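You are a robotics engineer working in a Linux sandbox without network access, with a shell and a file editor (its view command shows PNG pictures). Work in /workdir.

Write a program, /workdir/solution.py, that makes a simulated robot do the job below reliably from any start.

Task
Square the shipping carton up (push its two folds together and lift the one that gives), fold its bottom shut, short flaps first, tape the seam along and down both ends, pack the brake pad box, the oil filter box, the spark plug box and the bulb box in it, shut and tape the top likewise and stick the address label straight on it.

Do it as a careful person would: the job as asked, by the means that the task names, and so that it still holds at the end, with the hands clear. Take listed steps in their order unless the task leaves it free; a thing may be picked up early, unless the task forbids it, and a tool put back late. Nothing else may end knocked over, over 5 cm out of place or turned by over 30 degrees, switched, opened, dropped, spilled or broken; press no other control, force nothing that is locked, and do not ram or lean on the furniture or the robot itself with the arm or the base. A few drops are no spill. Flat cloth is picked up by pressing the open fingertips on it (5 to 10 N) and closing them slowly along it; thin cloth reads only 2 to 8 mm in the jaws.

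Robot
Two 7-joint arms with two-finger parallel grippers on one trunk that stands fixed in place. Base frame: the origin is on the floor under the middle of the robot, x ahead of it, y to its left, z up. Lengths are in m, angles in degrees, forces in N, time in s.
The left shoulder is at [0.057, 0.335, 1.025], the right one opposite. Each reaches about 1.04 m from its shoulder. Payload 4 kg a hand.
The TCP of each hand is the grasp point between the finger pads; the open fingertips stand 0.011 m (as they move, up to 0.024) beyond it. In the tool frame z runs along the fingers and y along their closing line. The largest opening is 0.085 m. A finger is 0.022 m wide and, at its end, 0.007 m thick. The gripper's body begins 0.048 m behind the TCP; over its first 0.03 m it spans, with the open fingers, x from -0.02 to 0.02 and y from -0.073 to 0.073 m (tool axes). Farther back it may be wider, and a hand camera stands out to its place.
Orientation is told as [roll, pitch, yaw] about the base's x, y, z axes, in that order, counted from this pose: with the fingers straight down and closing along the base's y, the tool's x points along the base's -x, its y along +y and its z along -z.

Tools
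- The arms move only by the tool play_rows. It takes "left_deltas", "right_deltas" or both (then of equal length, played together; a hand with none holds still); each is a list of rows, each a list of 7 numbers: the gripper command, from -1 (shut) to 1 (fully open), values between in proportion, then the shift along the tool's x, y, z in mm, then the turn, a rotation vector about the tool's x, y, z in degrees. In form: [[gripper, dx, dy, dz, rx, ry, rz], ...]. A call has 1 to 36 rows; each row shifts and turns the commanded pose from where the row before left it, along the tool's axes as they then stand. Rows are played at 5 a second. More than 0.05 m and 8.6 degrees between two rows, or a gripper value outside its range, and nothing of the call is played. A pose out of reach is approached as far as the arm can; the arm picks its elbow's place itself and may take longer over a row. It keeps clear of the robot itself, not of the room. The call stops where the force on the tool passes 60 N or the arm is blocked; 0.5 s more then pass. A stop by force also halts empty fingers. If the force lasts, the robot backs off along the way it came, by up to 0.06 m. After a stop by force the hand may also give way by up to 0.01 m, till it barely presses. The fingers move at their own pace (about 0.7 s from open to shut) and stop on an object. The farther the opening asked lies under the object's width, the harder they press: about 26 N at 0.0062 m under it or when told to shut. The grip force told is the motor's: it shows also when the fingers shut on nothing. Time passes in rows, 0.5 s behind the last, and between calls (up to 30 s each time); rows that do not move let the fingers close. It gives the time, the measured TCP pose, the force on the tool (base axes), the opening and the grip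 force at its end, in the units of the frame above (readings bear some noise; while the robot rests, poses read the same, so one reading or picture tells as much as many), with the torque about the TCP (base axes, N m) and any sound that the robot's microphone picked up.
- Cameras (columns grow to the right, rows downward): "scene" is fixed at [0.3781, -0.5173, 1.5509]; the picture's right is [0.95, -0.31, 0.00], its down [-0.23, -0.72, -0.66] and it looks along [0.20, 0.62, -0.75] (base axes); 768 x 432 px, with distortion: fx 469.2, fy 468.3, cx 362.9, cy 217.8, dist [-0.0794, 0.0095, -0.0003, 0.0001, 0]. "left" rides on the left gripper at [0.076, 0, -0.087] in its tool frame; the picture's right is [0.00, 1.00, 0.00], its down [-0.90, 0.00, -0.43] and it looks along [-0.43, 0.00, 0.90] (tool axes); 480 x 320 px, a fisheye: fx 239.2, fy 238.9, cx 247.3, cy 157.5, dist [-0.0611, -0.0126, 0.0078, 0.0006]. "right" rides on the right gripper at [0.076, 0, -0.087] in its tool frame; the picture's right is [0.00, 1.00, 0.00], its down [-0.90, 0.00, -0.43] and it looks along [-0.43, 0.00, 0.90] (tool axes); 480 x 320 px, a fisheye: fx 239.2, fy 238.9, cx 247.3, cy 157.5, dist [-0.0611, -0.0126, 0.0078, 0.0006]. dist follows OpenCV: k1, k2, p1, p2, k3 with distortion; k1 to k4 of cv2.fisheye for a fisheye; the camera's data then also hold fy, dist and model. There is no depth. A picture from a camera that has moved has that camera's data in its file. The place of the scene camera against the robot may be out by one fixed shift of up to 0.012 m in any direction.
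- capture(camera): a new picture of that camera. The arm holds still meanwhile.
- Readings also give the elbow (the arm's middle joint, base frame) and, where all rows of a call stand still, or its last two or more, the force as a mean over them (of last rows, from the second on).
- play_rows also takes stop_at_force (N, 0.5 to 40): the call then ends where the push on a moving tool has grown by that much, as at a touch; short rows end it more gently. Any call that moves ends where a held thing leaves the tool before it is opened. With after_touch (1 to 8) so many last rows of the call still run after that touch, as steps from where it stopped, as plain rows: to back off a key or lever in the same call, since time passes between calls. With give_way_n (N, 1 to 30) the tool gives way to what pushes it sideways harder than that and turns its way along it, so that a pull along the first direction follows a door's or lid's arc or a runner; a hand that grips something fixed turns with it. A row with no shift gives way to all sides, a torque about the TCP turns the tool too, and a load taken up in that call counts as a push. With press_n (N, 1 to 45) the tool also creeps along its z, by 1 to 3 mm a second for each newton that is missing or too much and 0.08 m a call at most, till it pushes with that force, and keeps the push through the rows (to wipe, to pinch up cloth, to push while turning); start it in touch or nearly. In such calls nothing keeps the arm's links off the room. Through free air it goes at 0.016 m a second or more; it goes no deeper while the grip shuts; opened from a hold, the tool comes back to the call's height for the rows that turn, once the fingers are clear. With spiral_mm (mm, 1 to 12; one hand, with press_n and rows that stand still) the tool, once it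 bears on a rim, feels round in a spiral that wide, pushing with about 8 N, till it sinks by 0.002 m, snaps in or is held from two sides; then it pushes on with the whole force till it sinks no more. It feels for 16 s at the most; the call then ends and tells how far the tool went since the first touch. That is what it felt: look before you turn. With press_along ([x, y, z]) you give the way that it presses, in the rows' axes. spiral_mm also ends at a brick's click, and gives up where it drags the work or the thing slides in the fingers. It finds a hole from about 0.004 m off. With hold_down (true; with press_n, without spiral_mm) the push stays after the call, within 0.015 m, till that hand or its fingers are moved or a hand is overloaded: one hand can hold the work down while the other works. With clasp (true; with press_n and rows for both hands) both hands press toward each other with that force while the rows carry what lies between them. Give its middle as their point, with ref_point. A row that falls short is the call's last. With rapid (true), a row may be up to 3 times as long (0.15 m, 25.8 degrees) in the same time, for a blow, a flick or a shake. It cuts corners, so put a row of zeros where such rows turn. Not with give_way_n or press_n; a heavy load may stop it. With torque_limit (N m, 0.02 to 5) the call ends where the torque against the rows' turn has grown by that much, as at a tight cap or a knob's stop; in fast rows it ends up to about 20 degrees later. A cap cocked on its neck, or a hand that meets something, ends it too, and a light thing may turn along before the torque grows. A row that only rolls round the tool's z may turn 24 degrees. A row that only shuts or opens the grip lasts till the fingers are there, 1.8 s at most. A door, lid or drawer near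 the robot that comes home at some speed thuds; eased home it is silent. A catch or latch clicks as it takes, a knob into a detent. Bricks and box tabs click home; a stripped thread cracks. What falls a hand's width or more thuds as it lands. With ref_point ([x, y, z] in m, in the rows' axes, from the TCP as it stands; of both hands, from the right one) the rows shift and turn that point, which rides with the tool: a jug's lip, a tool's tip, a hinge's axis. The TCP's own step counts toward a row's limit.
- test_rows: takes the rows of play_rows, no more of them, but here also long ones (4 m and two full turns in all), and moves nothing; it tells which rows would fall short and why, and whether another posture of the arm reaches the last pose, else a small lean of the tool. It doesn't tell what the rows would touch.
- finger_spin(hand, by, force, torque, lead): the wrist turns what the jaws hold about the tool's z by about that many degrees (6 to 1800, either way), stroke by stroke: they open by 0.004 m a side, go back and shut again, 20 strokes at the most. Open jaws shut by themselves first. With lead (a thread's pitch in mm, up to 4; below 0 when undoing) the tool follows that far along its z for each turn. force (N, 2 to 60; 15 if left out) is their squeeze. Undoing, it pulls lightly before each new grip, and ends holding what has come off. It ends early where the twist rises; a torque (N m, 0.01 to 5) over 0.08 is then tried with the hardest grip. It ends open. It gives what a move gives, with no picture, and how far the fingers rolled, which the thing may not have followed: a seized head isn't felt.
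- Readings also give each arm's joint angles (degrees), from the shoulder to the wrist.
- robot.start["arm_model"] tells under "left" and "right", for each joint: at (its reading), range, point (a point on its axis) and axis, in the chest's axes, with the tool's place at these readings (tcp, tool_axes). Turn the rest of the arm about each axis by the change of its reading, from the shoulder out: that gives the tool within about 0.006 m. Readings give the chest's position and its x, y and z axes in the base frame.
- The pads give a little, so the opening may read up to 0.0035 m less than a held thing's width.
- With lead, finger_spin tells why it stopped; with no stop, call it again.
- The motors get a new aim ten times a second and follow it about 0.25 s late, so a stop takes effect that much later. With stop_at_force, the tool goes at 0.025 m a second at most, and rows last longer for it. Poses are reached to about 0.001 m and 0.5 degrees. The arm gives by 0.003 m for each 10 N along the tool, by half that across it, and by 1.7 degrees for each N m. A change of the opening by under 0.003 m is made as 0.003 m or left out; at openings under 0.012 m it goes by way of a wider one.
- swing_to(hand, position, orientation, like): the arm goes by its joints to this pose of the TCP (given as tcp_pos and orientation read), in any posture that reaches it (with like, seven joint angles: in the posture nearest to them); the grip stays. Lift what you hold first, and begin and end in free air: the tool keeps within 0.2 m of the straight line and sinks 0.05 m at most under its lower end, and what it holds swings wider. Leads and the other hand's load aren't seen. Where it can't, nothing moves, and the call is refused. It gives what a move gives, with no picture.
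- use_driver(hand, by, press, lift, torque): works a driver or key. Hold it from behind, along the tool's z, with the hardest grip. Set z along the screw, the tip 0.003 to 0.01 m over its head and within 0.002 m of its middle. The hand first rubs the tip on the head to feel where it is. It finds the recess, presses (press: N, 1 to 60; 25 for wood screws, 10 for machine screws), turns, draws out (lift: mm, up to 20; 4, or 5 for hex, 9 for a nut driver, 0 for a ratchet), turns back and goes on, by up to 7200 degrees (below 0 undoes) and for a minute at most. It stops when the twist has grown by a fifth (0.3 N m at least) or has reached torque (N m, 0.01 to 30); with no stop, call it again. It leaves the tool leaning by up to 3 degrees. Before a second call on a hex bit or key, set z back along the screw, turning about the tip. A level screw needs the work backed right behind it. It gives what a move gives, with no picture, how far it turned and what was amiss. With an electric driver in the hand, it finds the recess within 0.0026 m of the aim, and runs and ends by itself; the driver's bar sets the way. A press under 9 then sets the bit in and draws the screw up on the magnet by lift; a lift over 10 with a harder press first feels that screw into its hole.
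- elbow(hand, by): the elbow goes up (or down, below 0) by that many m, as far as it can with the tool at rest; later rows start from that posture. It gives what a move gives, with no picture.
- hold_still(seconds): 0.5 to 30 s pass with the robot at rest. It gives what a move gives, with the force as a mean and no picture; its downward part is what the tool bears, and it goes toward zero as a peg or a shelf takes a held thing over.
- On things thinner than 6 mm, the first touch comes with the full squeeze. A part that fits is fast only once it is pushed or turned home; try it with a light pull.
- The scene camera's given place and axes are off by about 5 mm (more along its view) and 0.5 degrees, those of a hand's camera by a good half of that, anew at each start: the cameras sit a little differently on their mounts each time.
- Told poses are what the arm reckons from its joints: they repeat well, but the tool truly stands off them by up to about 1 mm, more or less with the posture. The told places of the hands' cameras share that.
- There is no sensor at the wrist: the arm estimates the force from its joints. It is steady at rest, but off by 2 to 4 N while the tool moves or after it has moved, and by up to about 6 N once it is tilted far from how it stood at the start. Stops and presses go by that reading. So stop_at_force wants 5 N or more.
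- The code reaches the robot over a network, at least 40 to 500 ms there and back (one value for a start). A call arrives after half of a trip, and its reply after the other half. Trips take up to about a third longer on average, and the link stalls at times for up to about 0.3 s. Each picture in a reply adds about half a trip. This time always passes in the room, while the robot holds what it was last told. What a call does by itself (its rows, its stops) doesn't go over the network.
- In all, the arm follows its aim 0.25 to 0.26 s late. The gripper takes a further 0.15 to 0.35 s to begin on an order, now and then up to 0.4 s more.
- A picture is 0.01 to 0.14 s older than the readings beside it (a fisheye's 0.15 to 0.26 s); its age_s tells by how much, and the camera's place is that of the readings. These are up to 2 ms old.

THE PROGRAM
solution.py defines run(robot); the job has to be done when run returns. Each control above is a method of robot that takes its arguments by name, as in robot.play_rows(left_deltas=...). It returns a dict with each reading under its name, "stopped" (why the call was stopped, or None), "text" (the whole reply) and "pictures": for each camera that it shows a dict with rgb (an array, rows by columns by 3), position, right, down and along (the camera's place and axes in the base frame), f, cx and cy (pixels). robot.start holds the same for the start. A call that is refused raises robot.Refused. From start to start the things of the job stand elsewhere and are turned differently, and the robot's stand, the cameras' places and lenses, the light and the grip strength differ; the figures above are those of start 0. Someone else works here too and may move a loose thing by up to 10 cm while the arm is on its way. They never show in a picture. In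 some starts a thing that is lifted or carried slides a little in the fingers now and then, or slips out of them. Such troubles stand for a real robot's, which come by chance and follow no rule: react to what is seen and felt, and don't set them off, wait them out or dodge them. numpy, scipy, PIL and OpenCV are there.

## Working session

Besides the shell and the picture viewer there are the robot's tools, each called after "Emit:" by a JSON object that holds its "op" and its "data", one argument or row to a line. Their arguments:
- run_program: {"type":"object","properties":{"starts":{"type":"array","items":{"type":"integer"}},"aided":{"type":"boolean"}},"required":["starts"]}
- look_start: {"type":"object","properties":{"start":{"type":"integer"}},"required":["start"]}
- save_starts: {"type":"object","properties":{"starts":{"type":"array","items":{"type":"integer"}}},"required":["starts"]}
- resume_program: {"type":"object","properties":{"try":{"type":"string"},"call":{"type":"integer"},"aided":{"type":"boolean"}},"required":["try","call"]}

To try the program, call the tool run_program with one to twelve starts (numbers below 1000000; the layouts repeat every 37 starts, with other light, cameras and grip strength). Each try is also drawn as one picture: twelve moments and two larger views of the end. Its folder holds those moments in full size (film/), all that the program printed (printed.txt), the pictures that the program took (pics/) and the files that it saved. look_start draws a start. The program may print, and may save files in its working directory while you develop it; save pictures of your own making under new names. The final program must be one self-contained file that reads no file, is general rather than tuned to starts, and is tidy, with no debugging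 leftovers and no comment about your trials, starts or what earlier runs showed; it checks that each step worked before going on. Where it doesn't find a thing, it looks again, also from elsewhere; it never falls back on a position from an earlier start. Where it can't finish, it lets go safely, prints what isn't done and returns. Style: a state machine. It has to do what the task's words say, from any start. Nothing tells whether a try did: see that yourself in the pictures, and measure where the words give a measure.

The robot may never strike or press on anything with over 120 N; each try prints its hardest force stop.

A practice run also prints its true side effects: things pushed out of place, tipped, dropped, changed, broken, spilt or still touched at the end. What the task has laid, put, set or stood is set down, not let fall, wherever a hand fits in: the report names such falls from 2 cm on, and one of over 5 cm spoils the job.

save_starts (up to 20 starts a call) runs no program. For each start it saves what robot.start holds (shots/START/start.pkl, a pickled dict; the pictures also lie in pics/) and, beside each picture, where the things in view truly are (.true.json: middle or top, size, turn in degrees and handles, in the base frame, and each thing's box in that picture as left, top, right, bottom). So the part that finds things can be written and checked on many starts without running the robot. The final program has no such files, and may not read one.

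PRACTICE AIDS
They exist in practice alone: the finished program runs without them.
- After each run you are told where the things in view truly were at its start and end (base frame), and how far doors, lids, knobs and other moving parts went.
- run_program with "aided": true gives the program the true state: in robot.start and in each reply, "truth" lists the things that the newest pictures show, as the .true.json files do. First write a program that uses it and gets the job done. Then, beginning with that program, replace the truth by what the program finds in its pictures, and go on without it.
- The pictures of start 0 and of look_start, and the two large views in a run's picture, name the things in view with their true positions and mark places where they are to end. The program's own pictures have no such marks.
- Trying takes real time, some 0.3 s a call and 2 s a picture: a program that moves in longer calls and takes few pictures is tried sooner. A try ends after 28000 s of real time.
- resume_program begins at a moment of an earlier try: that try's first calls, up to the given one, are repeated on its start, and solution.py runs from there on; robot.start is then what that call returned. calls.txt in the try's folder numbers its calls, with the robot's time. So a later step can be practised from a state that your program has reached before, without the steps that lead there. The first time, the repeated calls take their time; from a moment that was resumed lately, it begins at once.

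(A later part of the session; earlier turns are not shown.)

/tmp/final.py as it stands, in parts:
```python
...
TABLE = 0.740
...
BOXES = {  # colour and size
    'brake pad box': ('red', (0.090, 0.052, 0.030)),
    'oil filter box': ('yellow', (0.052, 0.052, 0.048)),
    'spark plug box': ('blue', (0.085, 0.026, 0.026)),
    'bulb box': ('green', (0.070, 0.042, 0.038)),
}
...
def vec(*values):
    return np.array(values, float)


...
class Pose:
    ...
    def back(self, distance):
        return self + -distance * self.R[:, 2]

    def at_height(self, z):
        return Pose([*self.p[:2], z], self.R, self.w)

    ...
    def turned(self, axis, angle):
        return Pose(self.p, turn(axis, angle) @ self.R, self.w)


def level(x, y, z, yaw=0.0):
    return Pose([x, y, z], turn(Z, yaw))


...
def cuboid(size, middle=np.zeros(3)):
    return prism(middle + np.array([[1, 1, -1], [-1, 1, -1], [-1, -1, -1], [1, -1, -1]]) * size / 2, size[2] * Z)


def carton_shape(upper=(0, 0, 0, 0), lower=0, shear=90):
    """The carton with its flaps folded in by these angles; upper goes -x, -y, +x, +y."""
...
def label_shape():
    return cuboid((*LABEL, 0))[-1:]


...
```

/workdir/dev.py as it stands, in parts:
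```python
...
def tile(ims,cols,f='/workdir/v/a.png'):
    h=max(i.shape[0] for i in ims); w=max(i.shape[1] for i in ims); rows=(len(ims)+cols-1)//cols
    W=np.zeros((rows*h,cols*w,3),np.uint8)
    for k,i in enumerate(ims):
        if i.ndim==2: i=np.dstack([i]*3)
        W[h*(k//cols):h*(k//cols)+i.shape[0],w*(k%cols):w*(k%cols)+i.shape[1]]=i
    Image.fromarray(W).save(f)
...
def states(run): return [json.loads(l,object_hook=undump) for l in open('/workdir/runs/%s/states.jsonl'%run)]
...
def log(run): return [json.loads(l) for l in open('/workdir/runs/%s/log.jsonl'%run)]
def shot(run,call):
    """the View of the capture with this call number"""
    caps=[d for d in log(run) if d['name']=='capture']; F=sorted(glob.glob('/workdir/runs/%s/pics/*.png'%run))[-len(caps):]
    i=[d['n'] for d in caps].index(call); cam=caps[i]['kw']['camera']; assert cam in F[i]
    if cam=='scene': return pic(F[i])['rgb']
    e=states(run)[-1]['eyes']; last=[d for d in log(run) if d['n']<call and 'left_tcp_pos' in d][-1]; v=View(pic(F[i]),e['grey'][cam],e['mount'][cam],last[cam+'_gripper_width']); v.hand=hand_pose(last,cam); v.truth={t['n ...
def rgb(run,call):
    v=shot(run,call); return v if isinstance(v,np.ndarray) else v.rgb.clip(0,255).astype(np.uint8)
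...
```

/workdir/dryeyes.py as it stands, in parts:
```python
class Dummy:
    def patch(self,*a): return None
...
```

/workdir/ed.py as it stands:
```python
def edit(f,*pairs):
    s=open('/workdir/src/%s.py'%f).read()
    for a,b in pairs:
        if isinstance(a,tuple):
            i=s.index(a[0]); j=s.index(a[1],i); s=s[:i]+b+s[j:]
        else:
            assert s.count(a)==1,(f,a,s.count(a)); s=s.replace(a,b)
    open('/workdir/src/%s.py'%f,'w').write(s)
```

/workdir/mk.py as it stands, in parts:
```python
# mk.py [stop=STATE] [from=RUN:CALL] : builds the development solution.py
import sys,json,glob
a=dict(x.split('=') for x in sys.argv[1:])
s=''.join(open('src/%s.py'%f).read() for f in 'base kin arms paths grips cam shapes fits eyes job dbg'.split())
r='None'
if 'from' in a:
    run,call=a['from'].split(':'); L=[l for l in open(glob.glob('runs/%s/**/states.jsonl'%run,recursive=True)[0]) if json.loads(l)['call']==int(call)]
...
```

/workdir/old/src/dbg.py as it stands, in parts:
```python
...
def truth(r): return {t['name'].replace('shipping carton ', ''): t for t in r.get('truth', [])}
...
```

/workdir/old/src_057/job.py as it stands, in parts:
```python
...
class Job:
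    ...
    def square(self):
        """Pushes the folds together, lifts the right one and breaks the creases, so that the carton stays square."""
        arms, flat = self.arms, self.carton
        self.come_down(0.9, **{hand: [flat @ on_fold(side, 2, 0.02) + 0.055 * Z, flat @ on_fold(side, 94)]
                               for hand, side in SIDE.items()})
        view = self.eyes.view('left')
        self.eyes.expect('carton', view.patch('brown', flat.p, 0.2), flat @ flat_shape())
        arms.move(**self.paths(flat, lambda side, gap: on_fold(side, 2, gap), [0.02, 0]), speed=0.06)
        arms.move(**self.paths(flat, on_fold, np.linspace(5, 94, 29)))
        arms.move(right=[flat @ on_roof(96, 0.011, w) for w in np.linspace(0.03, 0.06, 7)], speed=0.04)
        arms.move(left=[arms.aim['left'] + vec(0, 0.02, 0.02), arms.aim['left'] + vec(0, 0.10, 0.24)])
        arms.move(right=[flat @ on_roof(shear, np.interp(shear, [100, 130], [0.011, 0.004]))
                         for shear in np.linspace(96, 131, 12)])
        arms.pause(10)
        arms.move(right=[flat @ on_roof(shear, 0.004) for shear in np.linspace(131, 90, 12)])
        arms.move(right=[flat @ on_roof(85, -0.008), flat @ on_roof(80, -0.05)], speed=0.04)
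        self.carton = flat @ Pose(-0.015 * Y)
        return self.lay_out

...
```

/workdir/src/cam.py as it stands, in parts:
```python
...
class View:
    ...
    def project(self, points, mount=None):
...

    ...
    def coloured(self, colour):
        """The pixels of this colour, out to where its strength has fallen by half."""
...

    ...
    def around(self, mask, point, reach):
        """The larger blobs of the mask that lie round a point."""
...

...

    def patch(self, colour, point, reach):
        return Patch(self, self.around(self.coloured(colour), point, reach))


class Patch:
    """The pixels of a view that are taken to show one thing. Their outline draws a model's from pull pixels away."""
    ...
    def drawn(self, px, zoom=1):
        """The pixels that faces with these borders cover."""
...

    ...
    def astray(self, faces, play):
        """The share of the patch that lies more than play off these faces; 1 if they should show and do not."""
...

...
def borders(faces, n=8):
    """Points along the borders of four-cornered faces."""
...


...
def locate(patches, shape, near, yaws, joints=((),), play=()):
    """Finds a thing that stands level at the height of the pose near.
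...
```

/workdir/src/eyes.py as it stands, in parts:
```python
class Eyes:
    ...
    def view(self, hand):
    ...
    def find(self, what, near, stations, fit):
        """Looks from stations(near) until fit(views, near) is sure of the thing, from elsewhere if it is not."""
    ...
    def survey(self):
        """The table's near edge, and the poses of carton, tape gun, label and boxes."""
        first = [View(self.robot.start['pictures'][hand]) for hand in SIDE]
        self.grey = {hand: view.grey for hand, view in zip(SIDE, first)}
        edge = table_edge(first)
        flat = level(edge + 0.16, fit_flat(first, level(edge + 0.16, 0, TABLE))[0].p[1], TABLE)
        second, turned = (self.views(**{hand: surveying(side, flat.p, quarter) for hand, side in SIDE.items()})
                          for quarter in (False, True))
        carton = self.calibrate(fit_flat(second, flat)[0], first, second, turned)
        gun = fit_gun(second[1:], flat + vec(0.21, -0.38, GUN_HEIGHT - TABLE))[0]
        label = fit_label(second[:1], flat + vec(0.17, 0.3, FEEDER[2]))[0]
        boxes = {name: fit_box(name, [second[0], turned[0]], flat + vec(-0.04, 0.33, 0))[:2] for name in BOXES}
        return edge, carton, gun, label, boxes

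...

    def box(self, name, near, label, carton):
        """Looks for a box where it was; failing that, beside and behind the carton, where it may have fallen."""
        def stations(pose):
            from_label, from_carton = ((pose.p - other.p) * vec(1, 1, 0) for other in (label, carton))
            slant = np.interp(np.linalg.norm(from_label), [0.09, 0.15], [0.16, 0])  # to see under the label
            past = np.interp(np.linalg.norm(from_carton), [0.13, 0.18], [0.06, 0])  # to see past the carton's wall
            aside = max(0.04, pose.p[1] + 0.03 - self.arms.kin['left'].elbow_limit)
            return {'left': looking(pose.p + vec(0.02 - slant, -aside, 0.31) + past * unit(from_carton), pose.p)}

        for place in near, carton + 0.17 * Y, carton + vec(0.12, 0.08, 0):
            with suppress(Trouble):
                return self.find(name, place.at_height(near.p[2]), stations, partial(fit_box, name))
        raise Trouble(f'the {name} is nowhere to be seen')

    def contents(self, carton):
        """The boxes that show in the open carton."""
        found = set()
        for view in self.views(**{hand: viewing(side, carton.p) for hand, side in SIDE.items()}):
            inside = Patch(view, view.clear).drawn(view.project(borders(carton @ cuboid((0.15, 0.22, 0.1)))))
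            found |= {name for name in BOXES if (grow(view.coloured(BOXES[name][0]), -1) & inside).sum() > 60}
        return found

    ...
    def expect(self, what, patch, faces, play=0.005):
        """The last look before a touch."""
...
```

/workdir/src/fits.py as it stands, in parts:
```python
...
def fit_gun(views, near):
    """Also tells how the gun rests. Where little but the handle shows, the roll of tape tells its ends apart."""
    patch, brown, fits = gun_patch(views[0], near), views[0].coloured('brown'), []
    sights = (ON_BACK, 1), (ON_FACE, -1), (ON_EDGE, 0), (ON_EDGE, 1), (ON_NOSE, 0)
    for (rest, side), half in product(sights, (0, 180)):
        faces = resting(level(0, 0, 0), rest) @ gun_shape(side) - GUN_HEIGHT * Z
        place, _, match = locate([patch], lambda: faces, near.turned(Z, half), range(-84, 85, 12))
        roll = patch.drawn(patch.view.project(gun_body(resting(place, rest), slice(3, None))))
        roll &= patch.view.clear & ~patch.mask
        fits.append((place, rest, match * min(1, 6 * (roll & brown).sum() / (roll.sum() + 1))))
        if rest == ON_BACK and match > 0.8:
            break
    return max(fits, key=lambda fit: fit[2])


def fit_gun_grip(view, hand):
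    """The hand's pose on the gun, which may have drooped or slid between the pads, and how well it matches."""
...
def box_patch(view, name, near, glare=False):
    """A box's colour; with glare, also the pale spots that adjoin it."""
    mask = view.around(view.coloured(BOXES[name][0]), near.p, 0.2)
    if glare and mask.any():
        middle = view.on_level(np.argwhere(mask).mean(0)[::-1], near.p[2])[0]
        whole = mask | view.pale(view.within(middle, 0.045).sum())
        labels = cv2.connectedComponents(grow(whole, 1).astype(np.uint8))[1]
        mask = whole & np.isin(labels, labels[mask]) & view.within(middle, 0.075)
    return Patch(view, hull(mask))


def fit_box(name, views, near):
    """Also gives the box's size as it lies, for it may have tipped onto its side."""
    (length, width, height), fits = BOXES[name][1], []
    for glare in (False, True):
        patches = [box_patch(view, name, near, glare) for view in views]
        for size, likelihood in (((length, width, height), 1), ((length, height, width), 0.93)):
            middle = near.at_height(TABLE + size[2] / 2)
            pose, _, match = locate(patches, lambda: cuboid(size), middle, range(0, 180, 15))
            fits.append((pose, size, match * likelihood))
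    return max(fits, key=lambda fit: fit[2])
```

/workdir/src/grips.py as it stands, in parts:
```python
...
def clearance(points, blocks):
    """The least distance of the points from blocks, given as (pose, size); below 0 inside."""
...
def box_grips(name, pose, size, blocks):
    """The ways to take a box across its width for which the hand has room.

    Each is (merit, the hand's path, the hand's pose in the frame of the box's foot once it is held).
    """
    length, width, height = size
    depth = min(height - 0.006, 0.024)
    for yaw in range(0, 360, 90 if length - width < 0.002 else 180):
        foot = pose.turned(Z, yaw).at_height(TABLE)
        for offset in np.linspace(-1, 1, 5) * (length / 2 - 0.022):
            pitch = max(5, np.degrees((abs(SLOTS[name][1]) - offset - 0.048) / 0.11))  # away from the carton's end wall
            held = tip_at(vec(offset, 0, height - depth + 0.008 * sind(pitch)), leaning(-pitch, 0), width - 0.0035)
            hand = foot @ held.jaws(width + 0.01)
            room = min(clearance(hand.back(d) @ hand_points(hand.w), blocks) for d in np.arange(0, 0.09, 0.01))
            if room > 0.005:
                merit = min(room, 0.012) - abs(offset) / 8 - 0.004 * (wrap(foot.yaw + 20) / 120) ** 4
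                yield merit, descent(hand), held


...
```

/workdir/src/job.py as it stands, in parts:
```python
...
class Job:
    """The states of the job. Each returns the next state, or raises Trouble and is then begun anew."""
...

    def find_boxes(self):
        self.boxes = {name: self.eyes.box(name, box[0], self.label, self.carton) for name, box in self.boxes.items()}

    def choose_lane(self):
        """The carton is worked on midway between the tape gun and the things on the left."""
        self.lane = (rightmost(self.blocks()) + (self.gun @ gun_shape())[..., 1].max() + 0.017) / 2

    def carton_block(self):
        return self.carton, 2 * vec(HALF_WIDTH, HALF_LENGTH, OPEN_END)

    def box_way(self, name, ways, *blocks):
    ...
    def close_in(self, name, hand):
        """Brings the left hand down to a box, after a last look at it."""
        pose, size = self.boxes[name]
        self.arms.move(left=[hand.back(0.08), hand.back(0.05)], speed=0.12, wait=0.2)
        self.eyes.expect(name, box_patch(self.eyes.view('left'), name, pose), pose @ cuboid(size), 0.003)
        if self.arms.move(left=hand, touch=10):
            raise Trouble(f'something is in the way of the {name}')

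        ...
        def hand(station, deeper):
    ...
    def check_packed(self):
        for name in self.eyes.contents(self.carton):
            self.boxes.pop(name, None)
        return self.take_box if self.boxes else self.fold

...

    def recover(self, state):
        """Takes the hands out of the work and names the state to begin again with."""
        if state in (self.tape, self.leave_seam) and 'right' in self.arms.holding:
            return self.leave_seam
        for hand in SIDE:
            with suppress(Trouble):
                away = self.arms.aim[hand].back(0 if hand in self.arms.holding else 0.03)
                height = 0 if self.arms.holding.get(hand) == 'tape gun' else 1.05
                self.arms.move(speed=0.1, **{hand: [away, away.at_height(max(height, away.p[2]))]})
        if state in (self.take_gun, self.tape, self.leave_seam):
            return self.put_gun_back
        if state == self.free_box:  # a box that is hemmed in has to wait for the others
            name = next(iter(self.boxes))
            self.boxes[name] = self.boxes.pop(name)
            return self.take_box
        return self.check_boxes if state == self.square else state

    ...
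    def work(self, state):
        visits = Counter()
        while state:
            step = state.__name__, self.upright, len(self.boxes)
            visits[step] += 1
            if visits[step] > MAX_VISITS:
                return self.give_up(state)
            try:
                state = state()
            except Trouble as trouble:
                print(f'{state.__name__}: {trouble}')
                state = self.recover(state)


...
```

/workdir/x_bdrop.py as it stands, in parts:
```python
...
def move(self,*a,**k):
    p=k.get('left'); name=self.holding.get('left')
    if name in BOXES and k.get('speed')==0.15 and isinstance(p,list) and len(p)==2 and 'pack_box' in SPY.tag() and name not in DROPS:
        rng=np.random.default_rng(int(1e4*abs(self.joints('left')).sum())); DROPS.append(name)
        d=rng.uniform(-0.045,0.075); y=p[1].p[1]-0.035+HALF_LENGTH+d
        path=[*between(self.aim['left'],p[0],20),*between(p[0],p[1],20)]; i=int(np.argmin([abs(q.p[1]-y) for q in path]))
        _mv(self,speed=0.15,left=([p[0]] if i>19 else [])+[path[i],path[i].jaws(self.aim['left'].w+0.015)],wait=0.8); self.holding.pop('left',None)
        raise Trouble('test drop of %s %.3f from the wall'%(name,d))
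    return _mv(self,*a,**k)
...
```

```bash
cd /workdir && cat > t43.py <<'E'
from dev import *
ims=[]
for run,calls in (('080_start12',(245,280,326,335)),('080_start16',(223,232))):
    for c in calls:
        im=rgb(run,c).copy(); cv2.putText(im,'%s %d'%(run,c),(3,14),0,0.5,(0,255,255)); ims.append(im)
for run in '1 3 7 20 24 28'.split():
    run='080_start'+run; c=[d['n'] for d in log(run) if d['name']=='capture' and 'contents' in d['tag']][-1]
    im=cv2.resize(rgb(run,c)[60:220,120:360],None,fx=2,fy=2); cv2.putText(im,'%s %d'%(run,c),(3,14),0,0.5,(0,255,255)); ims.append(im)
tile(ims,3)
E
python3 t43.py
```

```text
(no output)
```

View /workdir/v/a.png

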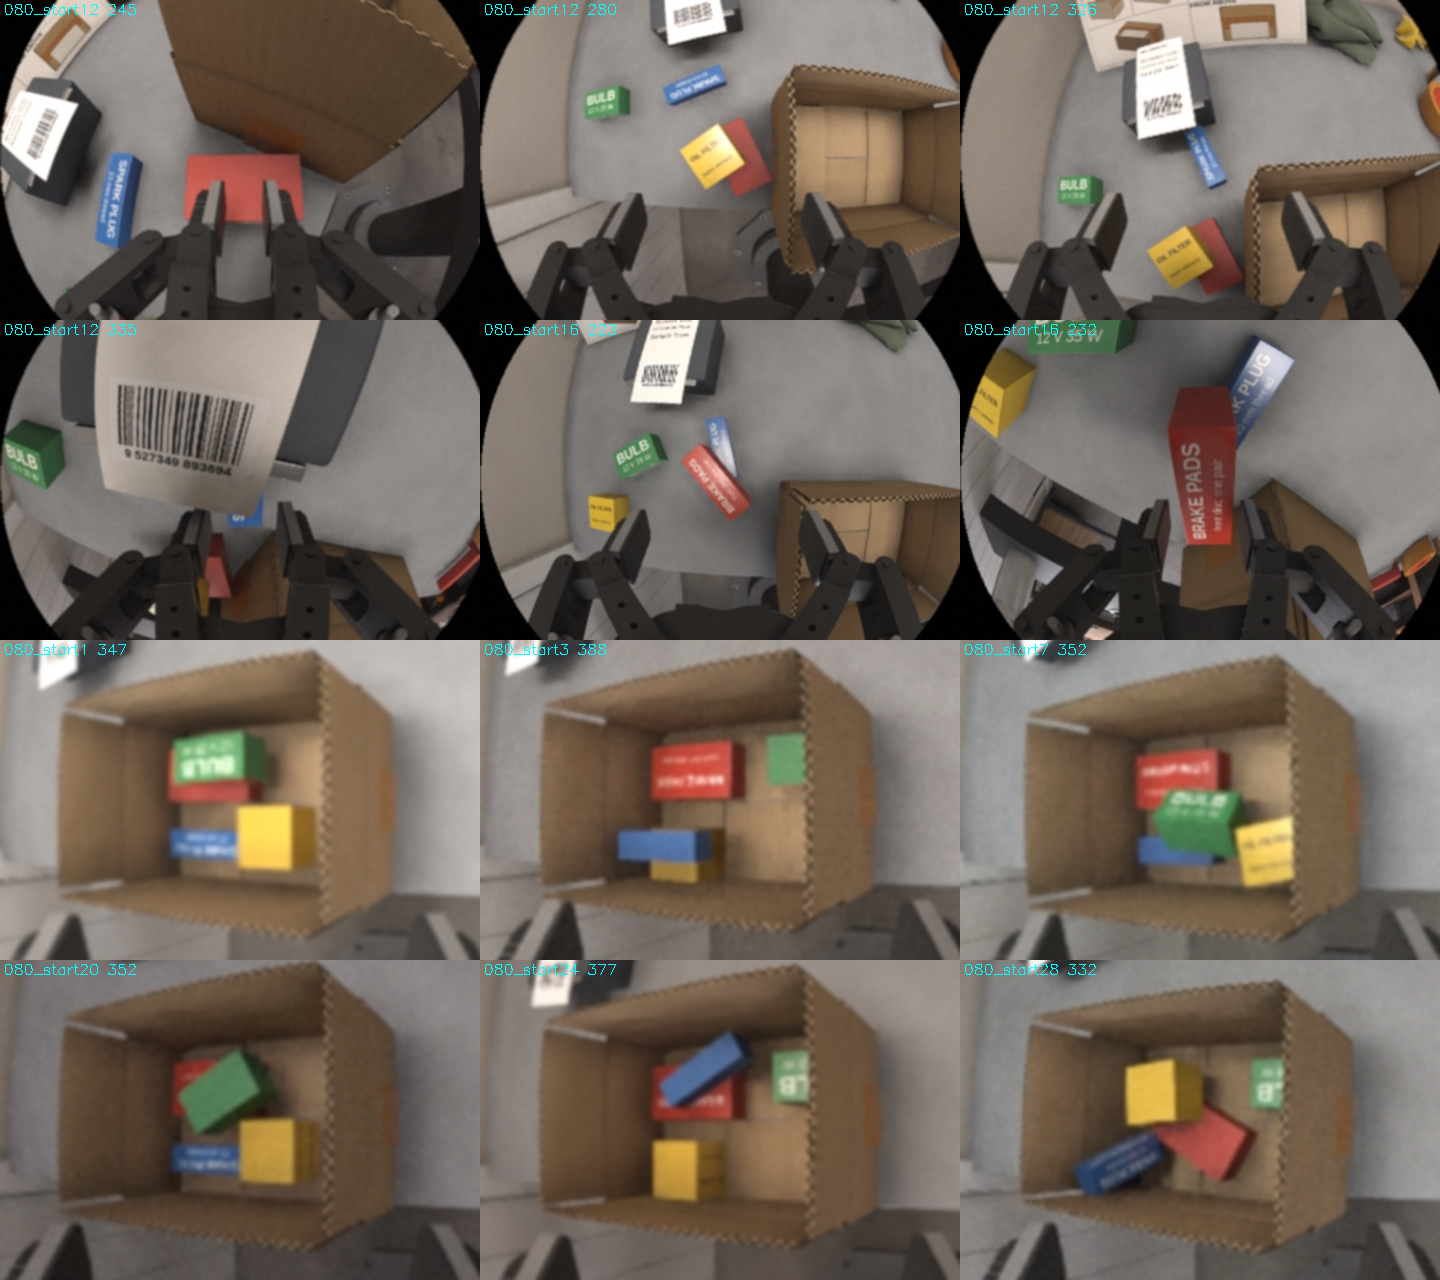

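```bash
cd /workdir && python3 - <<'E'
from ed import *
edit('cam',("""    def patch(self, colour, point, reach):
""","""    def covered(self, faces):
        \"\"\"The pixels that these faces cover.\"\"\"
        return Patch(self, self.clear).drawn(self.project(borders(faces)))

    def patch(self, colour, point, reach):
"""))
edit('eyes',("Patch(view, view.clear).drawn(view.project(borders(carton @ cuboid((0.15, 0.22, 0.1)))))","view.covered(carton @ cuboid((0.15, 0.22, 0.1)))"),
 ("def box(self, name, near, label, carton):","def box(self, name, boxes, label, carton):"),
 ("""        for place in near, carton + 0.17 * Y, carton + vec(0.12, 0.08, 0):
            with suppress(Trouble):
                return self.find(name, place.at_height(near.p[2]), stations, partial(fit_box, name))
""","""        near, others = boxes[name][0], [box for other, box in boxes.items() if other != name]
        for place in near, carton + 0.17 * Y, carton + vec(0.12, 0.08, 0):
            with suppress(Trouble):
                return self.find(name, place.at_height(near.p[2]), stations, partial(fit_box, name, others))
"""),
 ("fit_box(name, [second[0], turned[0]]","fit_box(name, [], [second[0], turned[0]]"))
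edit('fits',(("def fit_box(","    return max(fits, key=lambda fit: fit[2])\n\n\n"),
'''def fit_box(name, others, views, near):
    """Also gives the box's size as it lies, for it may have fallen onto its side, and onto another box too."""
    (length, width, height), fits = BOXES[name][1], []
    floors = [TABLE] + [pose.p[2] + size[2] / 2 for pose, size in others
                        if clearance(near.at_height(pose.p[2]).p, [(pose, size)]) < 0.015]
    for glare, floor in product((False, True), floors):
        patches = [box_patch(view, name, near, glare) for view in views]
        for size, likelihood in (((length, width, height), 1), ((length, height, width), 0.93)):
            middle = near.at_height(floor + size[2] / 2)
            pose, _, match = locate(patches, lambda: cuboid(size), middle, range(0, 180, 15))
            fits.append((pose, size, match * likelihood))
'''))
edit('grips',("foot = pose.turned(Z, yaw).at_height(TABLE)","foot = pose.turned(Z, yaw) + -height / 2 * Z"))
edit('job',(("    def find_boxes(self):","    def choose_lane"),
'''    def find_boxes(self):
        """The next box has to be found; the others may lie hidden under it."""
        for name in self.boxes:
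            try:
                self.boxes[name] = self.eyes.box(name, self.boxes, self.label, self.carton)
            except Trouble:
                if name == next(iter(self.boxes)):
                    raise

'''),
("""        self.eyes.expect(name, box_patch(self.eyes.view('left'), name, pose), pose @ cuboid(size), 0.003)
""","""        view = self.eyes.view('left')
        view.clear &= ~view.covered(np.concatenate([self.label @ label_shape(), self.carton @ carton_shape(lower=90)]))
        self.eyes.expect(name, box_patch(view, name, pose), pose @ cuboid(size), 0.003)
"""),
("    def recover(self, state):","    def recover(self, state, visits):"),
("""        if state == self.free_box:  # a box that is hemmed in has to wait for the others
""","""        if state == self.free_box or state == self.take_box and visits % 4 == 0:  # a box hemmed in waits for the others
"""),
("self.recover(state)","self.recover(state, visits[step])"))
E
cat > t44.py <<'E'
from dev import *
def st(run,c): return [s for s in states(run) if s['call']>=c][0]['job']
for run,c,name in (('080_start12',280,'oil filter box'),('080_start12',304,'oil filter box'),('080_start12',286,'brake pad box'),('080_start12',330,'brake pad box'),('080_start16',223,'brake pad box'),('080_start16',291,'brake pad box'),('080_start16',227,'spark plug box')):
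    J=st(run,c); v=shot(run,c); r=fit_box(name,[b for n,b in J['boxes'].items() if n!=name],[v],J['boxes'][name][0]); print(run,c,name,r[0].p,round(r[0].yaw),r[1:],v.truth[name]['centre'],v.truth[name]['yaw'])
for f in sorted(glob.glob('runs/080*')+glob.glob('runs/07[34]*')):
    run=f[5:]; out=[]
    for d in log(run):
        if d['name']=='capture' and 'close_in' in d['tag']:
            c=d['n']; J=st(run,c); v=shot(run,c); name=min(J['boxes'],key=lambda n:np.linalg.norm(J['boxes'][n][0].p-v.hand.back(-0.06).p)); pose,size=J['boxes'][name]
            a=box_patch(v,name,pose).astray(pose@cuboid(size),0.003); n0=v.clear.sum(); own=v.covered(pose@cuboid(size))&v.clear
            v.clear&=~v.covered(np.concatenate([J['label']@label_shape(),J['carton']@carton_shape(lower=90)]))
            b=box_patch(v,name,pose).astray(pose@cuboid(size),0.003)
            out.append('%.2f/%.2f'%(a,b)*int(max(a,b)>0.005)+'(%.1f)'%((own&v.clear).sum()/own.sum()))
    print(run,*out)
E
python3 t44.py
```

```text
080_start12 280 oil filter box [0.513  0.1932 0.794 ] 33 ((0.052, 0.052, 0.048), np.float64(0.9328805433479824)) [0.512, 0.192, 0.794] -56.0
080_start12 304 oil filter box [0.5129 0.1929 0.794 ] 124 ((0.052, 0.052, 0.048), np.float64(0.9508393285371702)) [0.512, 0.192, 0.794] -56.0
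080_start12 286 brake pad box [0.5094 0.1642 0.755 ] 26 ((0.09, 0.052, 0.03), np.float64(0.5768965177074086)) [0.509, 0.166, 0.755] 26.0
080_start12 330 brake pad box [0.5095 0.1635 0.755 ] -153 ((0.09, 0.052, 0.03), np.float64(0.5717912508131952)) [0.509, 0.166, 0.755] 26.0
080_start16 223 brake pad box [0.5859 0.1691 0.792 ] -140 ((0.09, 0.03, 0.052), np.float64(0.8628055653468837)) [0.585, 0.168, 0.792] 40.0
080_start16 291 brake pad box [0.5856 0.1688 0.792 ] 40 ((0.09, 0.03, 0.052), np.float64(0.8594982078853047)) [0.585, 0.168, 0.792] 40.0
080_start16 227 spark plug box [0.6285 0.1698 0.753 ] -167 ((0.085, 0.026, 0.026), np.float64(0.5348919357370872)) [0.627, 0.169, 0.753] 13.0
073_start100 (1.0) (1.0) (1.0) (1.0) (1.0)
073_start101 (1.0) (1.0) (1.0) (1.0) (1.0)
073_start102 (0.9) (1.0) (1.0) (1.0)
073_start103 (1.0) (1.0) (1.0) (1.0)
073_start104 (1.0) (1.0) (1.0) (1.0)
073_start105 (1.0) (1.0) (1.0) (1.0)
073_start106 (1.0) (1.0) (1.0) (1.0)
073_start107 (0.9) (1.0) 0.59/0.59(1.0) (1.0) (1.0)
073_start108 (1.0) (1.0) (1.0) (1.0) (1.0)
073_start109 (1.0) (1.0) (1.0) (1.0) (1.0)
073_start110 (1.0) (1.0) (1.0) (1.0) (1.0) (1.0)
073_start111 (1.0) 0.96/0.96(1.0) (1.0) (1.0) (1.0)
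074_start112
074_start113 (1.0) (1.0) (1.0) (1.0) (1.0)
074_start114 (1.0) (1.0) (1.0) (1.0)
074_start115 (1.0) (1.0) (1.0) (1.0) (1.0)
074_start116 (1.0) (1.0) (1.0) (1.0)
074_start117 (1.0) (1.0) (0.8) (1.0)
074_start118 (1.0) (1.0) (1.0) (1.0)
074_start119 (1.0) (1.0) (1.0) (1.0)
074_start120 (1.0) (1.0) (1.0) (1.0)
074_start121 (1.0) (1.0) (1.0) (1.0)
074_start122 (1.0) (1.0) (1.0) (1.0)
074_start123 (1.0) (1.0) (1.0) (1.0)
080_start1 (1.0) (1.0) (1.0) (1.0) (1.0) (1.0) (1.0)
080_start12 (1.0) 0.06/0.04(0.9) (1.0) 0.08/0.08(1.0) (1.0) 1.00/0.00(0.1) 1.00/0.00(0.1) 1.00/0.00(0.1) 1.00/0.00(0.1) 1.00/0.00(0.1) 1.00/0.00(0.1) 1.00/0.00(0.1)
080_start16 (1.0) 0.15/0.08(1.0) 0.19/0.12(1.0) 0.21/0.13(1.0) 0.19/0.12(1.0) 0.10/0.10(1.0) (1.0)
080_start20 (1.0) (1.0) (1.0) (1.0) (1.0) (1.0) (1.0)
080_start24 (1.0) (0.9) (1.0) (1.0) (1.0) (1.0) (0.8) (1.0)
080_start28 (1.0) (1.0) (1.0) (1.0) (0.9) (1.0)
080_start3 (1.0) (0.9) (1.0) (1.0) (1.0) (1.0) (1.0) (1.0) (1.0)
080_start7 (1.0) 0.03/0.03(1.0) (1.0) (1.0) (1.0) (0.9) (1.0)
```

```bash
cd /workdir && cat > t45.py <<'E'
from dev import *
# survey fits of the boxes on logged runs
for f in sorted(glob.glob('runs/080*')+glob.glob('runs/07[34]*')):
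    run=f[5:]; caps=[d['n'] for d in log(run) if d['name']=='capture' and d['kw']['camera']=='left'][:2]
    J=states(run)[1]['job']; V=[shot(run,c) for c in caps]; out=[]
    for name in BOXES:
        r=fit_box(name,[],V,level(J['edge']+0.12,J['carton'].p[1]+0.33,TABLE)); out.append('%.1f/%.2f'%(1000*np.linalg.norm(r[0].p-J['boxes'][name][0].p),r[2]))
    print(run,*out)
E
python3 - <<'E'
from ed import *
edit('fits',("view.around(view.coloured(BOXES[name][0]), near.p, 0.2)","view.around(view.coloured(BOXES[name][0]) & view.clear, near.p, 0.2)"))
E
(timeout 500 python3 t45.py > d1.txt 2>&1 &) ; python3 t44.py | grep / ; sleep 100; cat d1.txt
```

```text
073_start107 (0.9) (1.0) 0.59/0.59(1.0) (1.0) (1.0)
073_start111 (1.0) 0.96/0.96(1.0) (1.0) (1.0) (1.0)
080_start12 (1.0) 0.05/0.01(0.9) (1.0) 0.08/0.08(1.0) (1.0) 1.00/0.00(0.1) 1.00/0.00(0.1) 1.00/0.00(0.1) 1.00/0.00(0.1) 1.00/0.00(0.1) 1.00/0.00(0.1) 1.00/0.00(0.1)
080_start16 (1.0) 0.15/0.08(1.0) 0.17/0.09(1.0) 0.18/0.11(1.0) 0.17/0.10(1.0) 0.08/0.08(1.0) (1.0)
073_start100 0.1/0.88 0.2/0.47 0.1/0.91 0.0/0.87
073_start101 0.0/0.96 0.0/0.48 0.2/0.88 0.1/0.84
073_start102 0.0/0.79 0.1/0.48 0.1/0.93 2.5/0.81
073_start103 0.0/0.91 0.1/0.48 0.0/0.91 0.1/0.86
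073_start104 0.1/0.83 0.0/0.48 0.1/0.89 0.1/0.87
073_start105 0.1/0.95 0.1/0.49 0.0/0.90 0.1/0.83
073_start106 0.0/0.92 0.0/0.48 0.0/0.91 0.2/0.84
073_start107 0.1/0.89 0.0/0.90 0.1/0.92 0.2/0.85
073_start108 0.0/0.94 0.1/0.48 0.0/0.93 0.1/0.83
073_start109 0.1/0.94 0.2/0.47 0.3/0.87 0.3/0.83
073_start110 0.0/0.96 0.1/0.40 0.0/0.90 0.1/0.84
073_start111 0.1/0.96 0.1/0.45 0.3/0.91 0.1/0.80
074_start112 0.1/0.93 0.0/0.46 0.1/0.87 2.1/0.80
074_start113 0.1/0.97 0.0/0.48 0.0/0.91 0.2/0.83
074_start114 0.1/0.94 0.5/0.48 0.0/0.92 0.2/0.85
074_start115 0.0/0.75 0.1/0.47 0.0/0.88 0.1/0.82
074_start116 0.2/0.95 0.1/0.48 0.1/0.91 0.1/0.78
074_start117 0.1/0.96 0.1/0.48 0.0/0.93 0.2/0.86
074_start118 0.0/0.72 0.2/0.47 0.2/0.85 2.3/0.80
074_start119 0.1/0.96 0.5/0.45 0.2/0.89 0.3/0.74
074_start120 0.0/0.89 0.3/0.47 0.0/0.91 0.0/0.94
074_start121 0.2/0.97 0.3/0.48 0.1/0.90 0.0/0.87
074_start122 0.1/0.94 0.1/0.49 0.1/0.88 2.3/0.80
074_start123 0.0/0.97 0.0/0.48 0.1/0.91 0.2/0.86
080_start1 0.0/0.96 0.1/0.46 0.0/0.92 0.0/0.84
080_start12 0.1/0.96 0.3/0.48 0.2/0.88 0.2/0.85
080_start16 0.0/0.83 0.1/0.48 0.0/0.92 0.1/0.91
080_start20 0.1/0.88 0.1/0.48 0.1/0.89 0.1/0.86
080_start24 0.0/0.97 0.1/0.47 0.1/0.90 0.0/0.88
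080_start28 0.1/0.87 0.0/0.49 0.1/0.93 0.0/0.83
080_start3 0.0/0.95 0.1/0.48 0.2/0.91 0.1/0.82
080_start7 0.2/0.86 0.2/0.48 0.1/0.89 0.0/0.84
```

```bash
cd /workdir && sed -i 's/d=rng.uniform(-0.045,0.075)/d=0.004+0.16*rng.random()**2/' x_bdrop.py && cat >> x_bdrop.py <<'E'
_fold=Job.fold
def fold(self): return None if self.upright else _fold(self)
Job.fold=fold
E
python3 mk.py extra=x_bdrop.py; timeout 300 python3 dry.py 0 12 | cut -c1-150
```

```text
Traceback (most recent call last):
  File "/workdir/dry.py", line 80, in <module>
    for a in sys.argv[1:]: dry(int(a.strip('v')),'v' in a); sys.stdout.flush()
                           ~~~^^^^^^^^^^^^^^^^^^^^^^^^^^^^
  File "/workdir/dry.py", line 53, in dry
    seq.append(st.__name__); st=st()
                                ~~^^
  File "<string>", line 382, in take_box
  File "<string>", line 60, in close_in
AttributeError: 'Dummy' object has no attribute 'clear'
```

```bash
cd /workdir && sed -i 's/^class Dummy:/class Dummy:\n    clear=1\n    def covered(self,f): return 0/' dryeyes.py && timeout 300 python3 dry.py 0 12 | cut -c1-150
```

```text
== 0 t=727  swings 17
   Bstand:240/roll:92           str 0.2 7.0 aa 0.409 hh 999 wall 0.071 sw 9.000
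== 12 t=735  swings 17
```

Emit:
{"op": "run_program", "data": {
  "starts": [2,5,9,12,16,18,22,30,33],
  "aided": true
}}

```text
start 2: the program ran to its end; ended at 825 s after 423 calls; force stops 0; side effects: none; picture: runs/081_start2/film.png
truly, at the start (base frame, m): brake pad box middle [0.496, 0.225, 0.755], turned -107.0 degrees; shipping carton inside top [0.566, 0.011, 0.818], turned -91.0 degrees; oil filter box middle [0.508, 0.333, 0.764], turned -103.0 degrees; spark plug box middle [0.605, 0.235, 0.753], turned -106.0 degrees; bulb box middle [0.597, 0.342, 0.759], turned -81.0 degrees; address label middle [0.758, 0.217, 0.815], turned -120.0 degrees; shipping carton back bottom flap middle [0.519, -0.138, 0.751], turned to 0.0 degrees (shut 90.0, open 0.0); shipping carton front bottom flap middle [0.522, 0.012, 0.742], turned to 0.0 degrees (shut 90.0, open 0.0); shipping carton left bottom flap middle [0.526, 0.047, 0.748], turned to 0.0 degrees (shut 90.0, open 0.0); shipping carton back wall middle [0.605, -0.14, 0.751], turned to 178.0 degrees (shut 90.0, open 0.0); shipping carton left wall middle [0.609, 0.045, 0.748], turned to 2.0 degrees (shut 90.0, open 0.0); shipping carton back top flap middle [0.692, -0.141, 0.751], turned to 0.0 degrees (shut 90.0, open 0.0); shipping carton front top flap middle [0.694, 0.009, 0.742], turned to 0.0 degrees (shut 90.0, open 0.0); shipping carton left top flap middle [0.691, 0.044, 0.748], turned to 0.0 degrees (shut 90.0, open 0.0)
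truly, at the end (base frame, m): shipping carton middle [0.582, 0.007, 0.79], turned -89.0 degrees; brake pad box middle [0.532, 0.062, 0.762], turned 91.0 degrees; shipping carton inside top [0.505, 0.006, 0.748], turned -89.0 degrees; oil filter box middle [0.475, -0.01, 0.77], turned 2.0 degrees; spark plug box middle [0.464, 0.063, 0.76], turned 90.0 degrees; bulb box middle [0.538, -0.06, 0.766], turned 91.0 degrees; address label middle [0.758, 0.217, 0.815], turned -120.0 degrees; shipping carton right top flap middle [0.507, -0.106, 0.872], turned to 0.0 degrees (shut 90.0, open 0.0); shipping carton left top flap middle [0.504, 0.117, 0.872], turned to 0.7 degrees (shut 90.0, open 0.0); shipping carton back top flap middle [0.427, 0.004, 0.876], turned to -1.5 degrees (shut 90.0, open 0.0); shipping carton front top flap middle [0.581, 0.007, 0.876], turned to 0.6 degrees (shut 90.0, open 0.0); shipping carton right wall middle [0.506, -0.106, 0.79], turned to 89.8 degrees (shut 90.0, open 0.0); shipping carton left wall middle [0.504, 0.117, 0.79], turned to 89.8 degrees (shut 90.0, open 0.0); shipping carton back wall middle [0.428, 0.004, 0.79], turned to 90.2 degrees (shut 90.0, open 0.0); shipping carton right bottom flap middle [0.506, -0.068, 0.746], turned to 89.9 degrees (shut 90.0, open 0.0); shipping carton left bottom flap middle [0.504, 0.079, 0.746], turned to 89.9 degrees (shut 90.0, open 0.0)
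truly, parts that move: shipping carton back bottom flap turns from 90 (shut) to 0 (open) degrees: 0 at the start, 0 to 90.3 on the way, 90.2 at the end; shipping carton front bottom flap turns from 90 (shut) to 0 (open) degrees: 0 at the start, 0 to 90.3 on the way, 90.2 at the end; shipping carton left bottom flap turns from 90 (shut) to 0 (open) degrees: 0 at the start, 0 to 104.3 on the way, 89.9 at the end; shipping carton back wall turns from 90 (shut) to 0 (open) degrees: 178 at the start, 47.4 to 178 on the way, 90.2 at the end; shipping carton left wall turns from 90 (shut) to 0 (open) degrees: 2 at the start, 2 to 132.6 on the way, 89.8 at the end; shipping carton back top flap turns from 90 (shut) to 0 (open) degrees: 0 at the start, -1.5 to 2.5 on the way, -1.5 at the end; shipping carton front top flap turns from 90 (shut) to 0 (open) degrees: 0 at the start, -1.7 to 1.6 on the way, 0.6 at the end; shipping carton left top flap turns from 90 (shut) to 0 (open) degrees: 0 at the start, 0 to 0.7 on the way, 0.7 at the end
pack_box: test drop of brake pad box 0.004 from the wall
pack_box: test drop of oil filter box 0.080 from the wall
take_box: the oil filter box is not where it was
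pack_box: test drop of spark plug box 0.069 from the wall
pack_box: test drop of bulb box 0.043 from the wall

start 5: the program ran to its end; ended at 790 s after 402 calls; force stops 0; side effects: none; picture: runs/081_start5/film.png
truly, at the start (base frame, m): shipping carton middle [0.615, 0.01, 0.742], turned -90.0 degrees; brake pad box middle [0.491, 0.229, 0.755], turned 143.0 degrees; shipping carton inside top [0.572, 0.01, 0.818], turned -90.0 degrees; oil filter box middle [0.52, 0.335, 0.764], turned -102.0 degrees; spark plug box middle [0.605, 0.215, 0.753], turned -90.0 degrees; bulb box middle [0.61, 0.335, 0.759], turned -81.0 degrees; address label middle [0.762, 0.255, 0.815], turned -90.0 degrees; shipping carton back bottom flap middle [0.528, -0.14, 0.751], turned to 0.0 degrees (shut 90.0, open 0.0); shipping carton right bottom flap middle [0.532, -0.175, 0.744], turned to -0.0 degrees (shut 90.0, open 0.0); shipping carton front bottom flap middle [0.528, 0.01, 0.742], turned to 0.0 degrees (shut 90.0, open 0.0); shipping carton left bottom flap middle [0.532, 0.045, 0.748], turned to 0.0 degrees (shut 90.0, open 0.0); shipping carton back wall middle [0.614, -0.14, 0.751], turned to 178.0 degrees (shut 90.0, open 0.0); shipping carton right wall middle [0.614, -0.175, 0.744], turned to 2.0 degrees (shut 90.0, open 0.0); shipping carton left wall middle [0.615, 0.045, 0.748], turned to 2.0 degrees (shut 90.0, open 0.0); label feeder middle [0.765, 0.255, 0.777], turned -90.0 degrees; shipping carton back top flap middle [0.701, -0.14, 0.751], turned to 0.0 degrees (shut 90.0, open 0.0)
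truly, at the end (base frame, m): shipping carton middle [0.59, -0.034, 0.79], turned -91.0 degrees; brake pad box middle [0.562, 0.023, 0.773], turned 89.0 degrees; shipping carton inside top [0.514, -0.032, 0.748], turned -91.0 degrees; oil filter box middle [0.484, -0.045, 0.77], turned 179.0 degrees; spark plug box middle [0.477, 0.028, 0.76], turned 88.0 degrees; bulb box middle [0.546, -0.101, 0.766], turned 88.0 degrees; address label middle [0.762, 0.255, 0.815], turned -90.0 degrees; shipping carton right top flap middle [0.511, -0.143, 0.872], turned to 0.0 degrees (shut 90.0, open 0.0); shipping carton left top flap middle [0.516, 0.08, 0.872], turned to 0.7 degrees (shut 90.0, open 0.0); shipping carton back top flap middle [0.437, -0.03, 0.876], turned to 0.1 degrees (shut 90.0, open 0.0); shipping carton front top flap middle [0.591, -0.034, 0.876], turned to -0.2 degrees (shut 90.0, open 0.0); shipping carton left wall middle [0.516, 0.08, 0.79], turned to 89.9 degrees (shut 90.0, open 0.0); shipping carton right wall middle [0.511, -0.143, 0.79], turned to 89.9 degrees (shut 90.0, open 0.0); shipping carton back wall middle [0.437, -0.03, 0.79], turned to 90.1 degrees (shut 90.0, open 0.0); shipping carton left bottom flap middle [0.515, 0.042, 0.746], turned to 89.9 degrees (shut 90.0, open 0.0); shipping carton right bottom flap middle [0.512, -0.105, 0.746], turned to 89.9 degrees (shut 90.0, open 0.0)
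truly, parts that move: shipping carton back bottom flap turns from 90 (shut) to 0 (open) degrees: 0 at the start, 0 to 90.3 on the way, 90.2 at the end; shipping carton right bottom flap turns from 90 (shut) to 0 (open) degrees: -0 at the start, -0 to 95.2 on the way, 89.9 at the end; shipping carton front bottom flap turns from 90 (shut) to 0 (open) degrees: 0 at the start, 0 to 90.3 on the way, 90.2 at the end; shipping carton left bottom flap turns from 90 (shut) to 0 (open) degrees: 0 at the start, 0 to 105.3 on the way, 89.9 at the end; shipping carton back wall turns from 90 (shut) to 0 (open) degrees: 178 at the start, 47 to 178 on the way, 90.1 at the end; shipping carton right wall turns from 90 (shut) to 0 (open) degrees: 2 at the start, 2 to 133 on the way, 89.9 at the end; shipping carton left wall turns from 90 (shut) to 0 (open) degrees: 2 at the start, 2 to 133 on the way, 89.9 at the end; shipping carton back top flap turns from 90 (shut) to 0 (open) degrees: 0 at the start, 0 to 4.1 on the way, 0.1 at the end
square: something lies beside the folds
pack_box: test drop of brake pad box 0.009 from the wall
pack_box: test drop of oil filter box 0.005 from the wall
pack_box: test drop of spark plug box 0.107 from the wall
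pack_box: test drop of bulb box 0.110 from the wall

start 9: the program ran to its end; ended at 1796 s after 1372 calls; force stops 0; side effects: pk pads on the floor; pk pads was dropped, not set down; picture: runs/081_start9/film.png
truly, at the start (base frame, m): shipping carton middle [0.586, 0.041, 0.742], turned -96.0 degrees; brake pad box middle [0.507, 0.235, 0.755], turned -69.0 degrees; shipping carton inside top [0.544, 0.045, 0.818], turned -96.0 degrees; oil filter box middle [0.509, 0.357, 0.764], turned -127.0 degrees; spark plug box middle [0.609, 0.214, 0.753], turned 168.0 degrees; bulb box middle [0.606, 0.368, 0.759], turned -118.0 degrees; address label middle [0.778, 0.213, 0.815], turned -120.0 degrees; shipping carton back bottom flap middle [0.484, -0.099, 0.751], turned to 0.0 degrees (shut 90.0, open 0.0); shipping carton right bottom flap middle [0.484, -0.134, 0.744], turned to -0.0 degrees (shut 90.0, open 0.0); shipping carton front bottom flap middle [0.5, 0.05, 0.742], turned to 0.0 degrees (shut 90.0, open 0.0); shipping carton left bottom flap middle [0.508, 0.085, 0.748], turned to 0.0 degrees (shut 90.0, open 0.0); shipping carton back wall middle [0.57, -0.108, 0.751], turned to 178.0 degrees (shut 90.0, open 0.0); shipping carton right wall middle [0.566, -0.143, 0.744], turned to 2.0 degrees (shut 90.0, open 0.0); shipping carton left wall middle [0.59, 0.076, 0.748], turned to 2.0 degrees (shut 90.0, open 0.0); shipping carton back top flap middle [0.656, -0.117, 0.751], turned to 0.0 degrees (shut 90.0, open 0.0); shipping carton right top flap middle [0.648, -0.152, 0.744], turned to -0.0 degrees (shut 90.0, open 0.0)
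truly, at the end (base frame, m): shipping carton middle [0.574, 0.004, 0.79], turned -86.0 degrees; brake pad box middle [0.329, -0.026, 0.015], turned -79.0 degrees; shipping carton inside top [0.497, 0.0, 0.748], turned -86.0 degrees; oil filter box middle [0.467, -0.016, 0.77], turned 4.0 degrees; spark plug box middle [0.455, 0.057, 0.76], turned 95.0 degrees; bulb box middle [0.533, -0.063, 0.766], turned -87.0 degrees; address label middle [0.778, 0.213, 0.815], turned -120.0 degrees; shipping carton front top flap middle [0.573, 0.004, 0.876], turned to 0.8 degrees (shut 90.0, open 0.0); shipping carton left top flap middle [0.49, 0.11, 0.872], turned to 1.5 degrees (shut 90.0, open 0.0); shipping carton back top flap middle [0.42, -0.005, 0.876], turned to -0.9 degrees (shut 90.0, open 0.0); shipping carton right top flap middle [0.504, -0.112, 0.872], turned to 0.0 degrees (shut 90.0, open 0.0); shipping carton left wall middle [0.49, 0.111, 0.79], turned to 89.9 degrees (shut 90.0, open 0.0); shipping carton back wall middle [0.421, -0.005, 0.79], turned to 90.1 degrees (shut 90.0, open 0.0); shipping carton left bottom flap middle [0.493, 0.073, 0.746], turned to 89.9 degrees (shut 90.0, open 0.0); shipping carton front bottom flap middle [0.536, 0.002, 0.742], turned to 90.2 degrees (shut 90.0, open 0.0); shipping carton right wall middle [0.504, -0.112, 0.79], turned to 89.9 degrees (shut 90.0, open 0.0)
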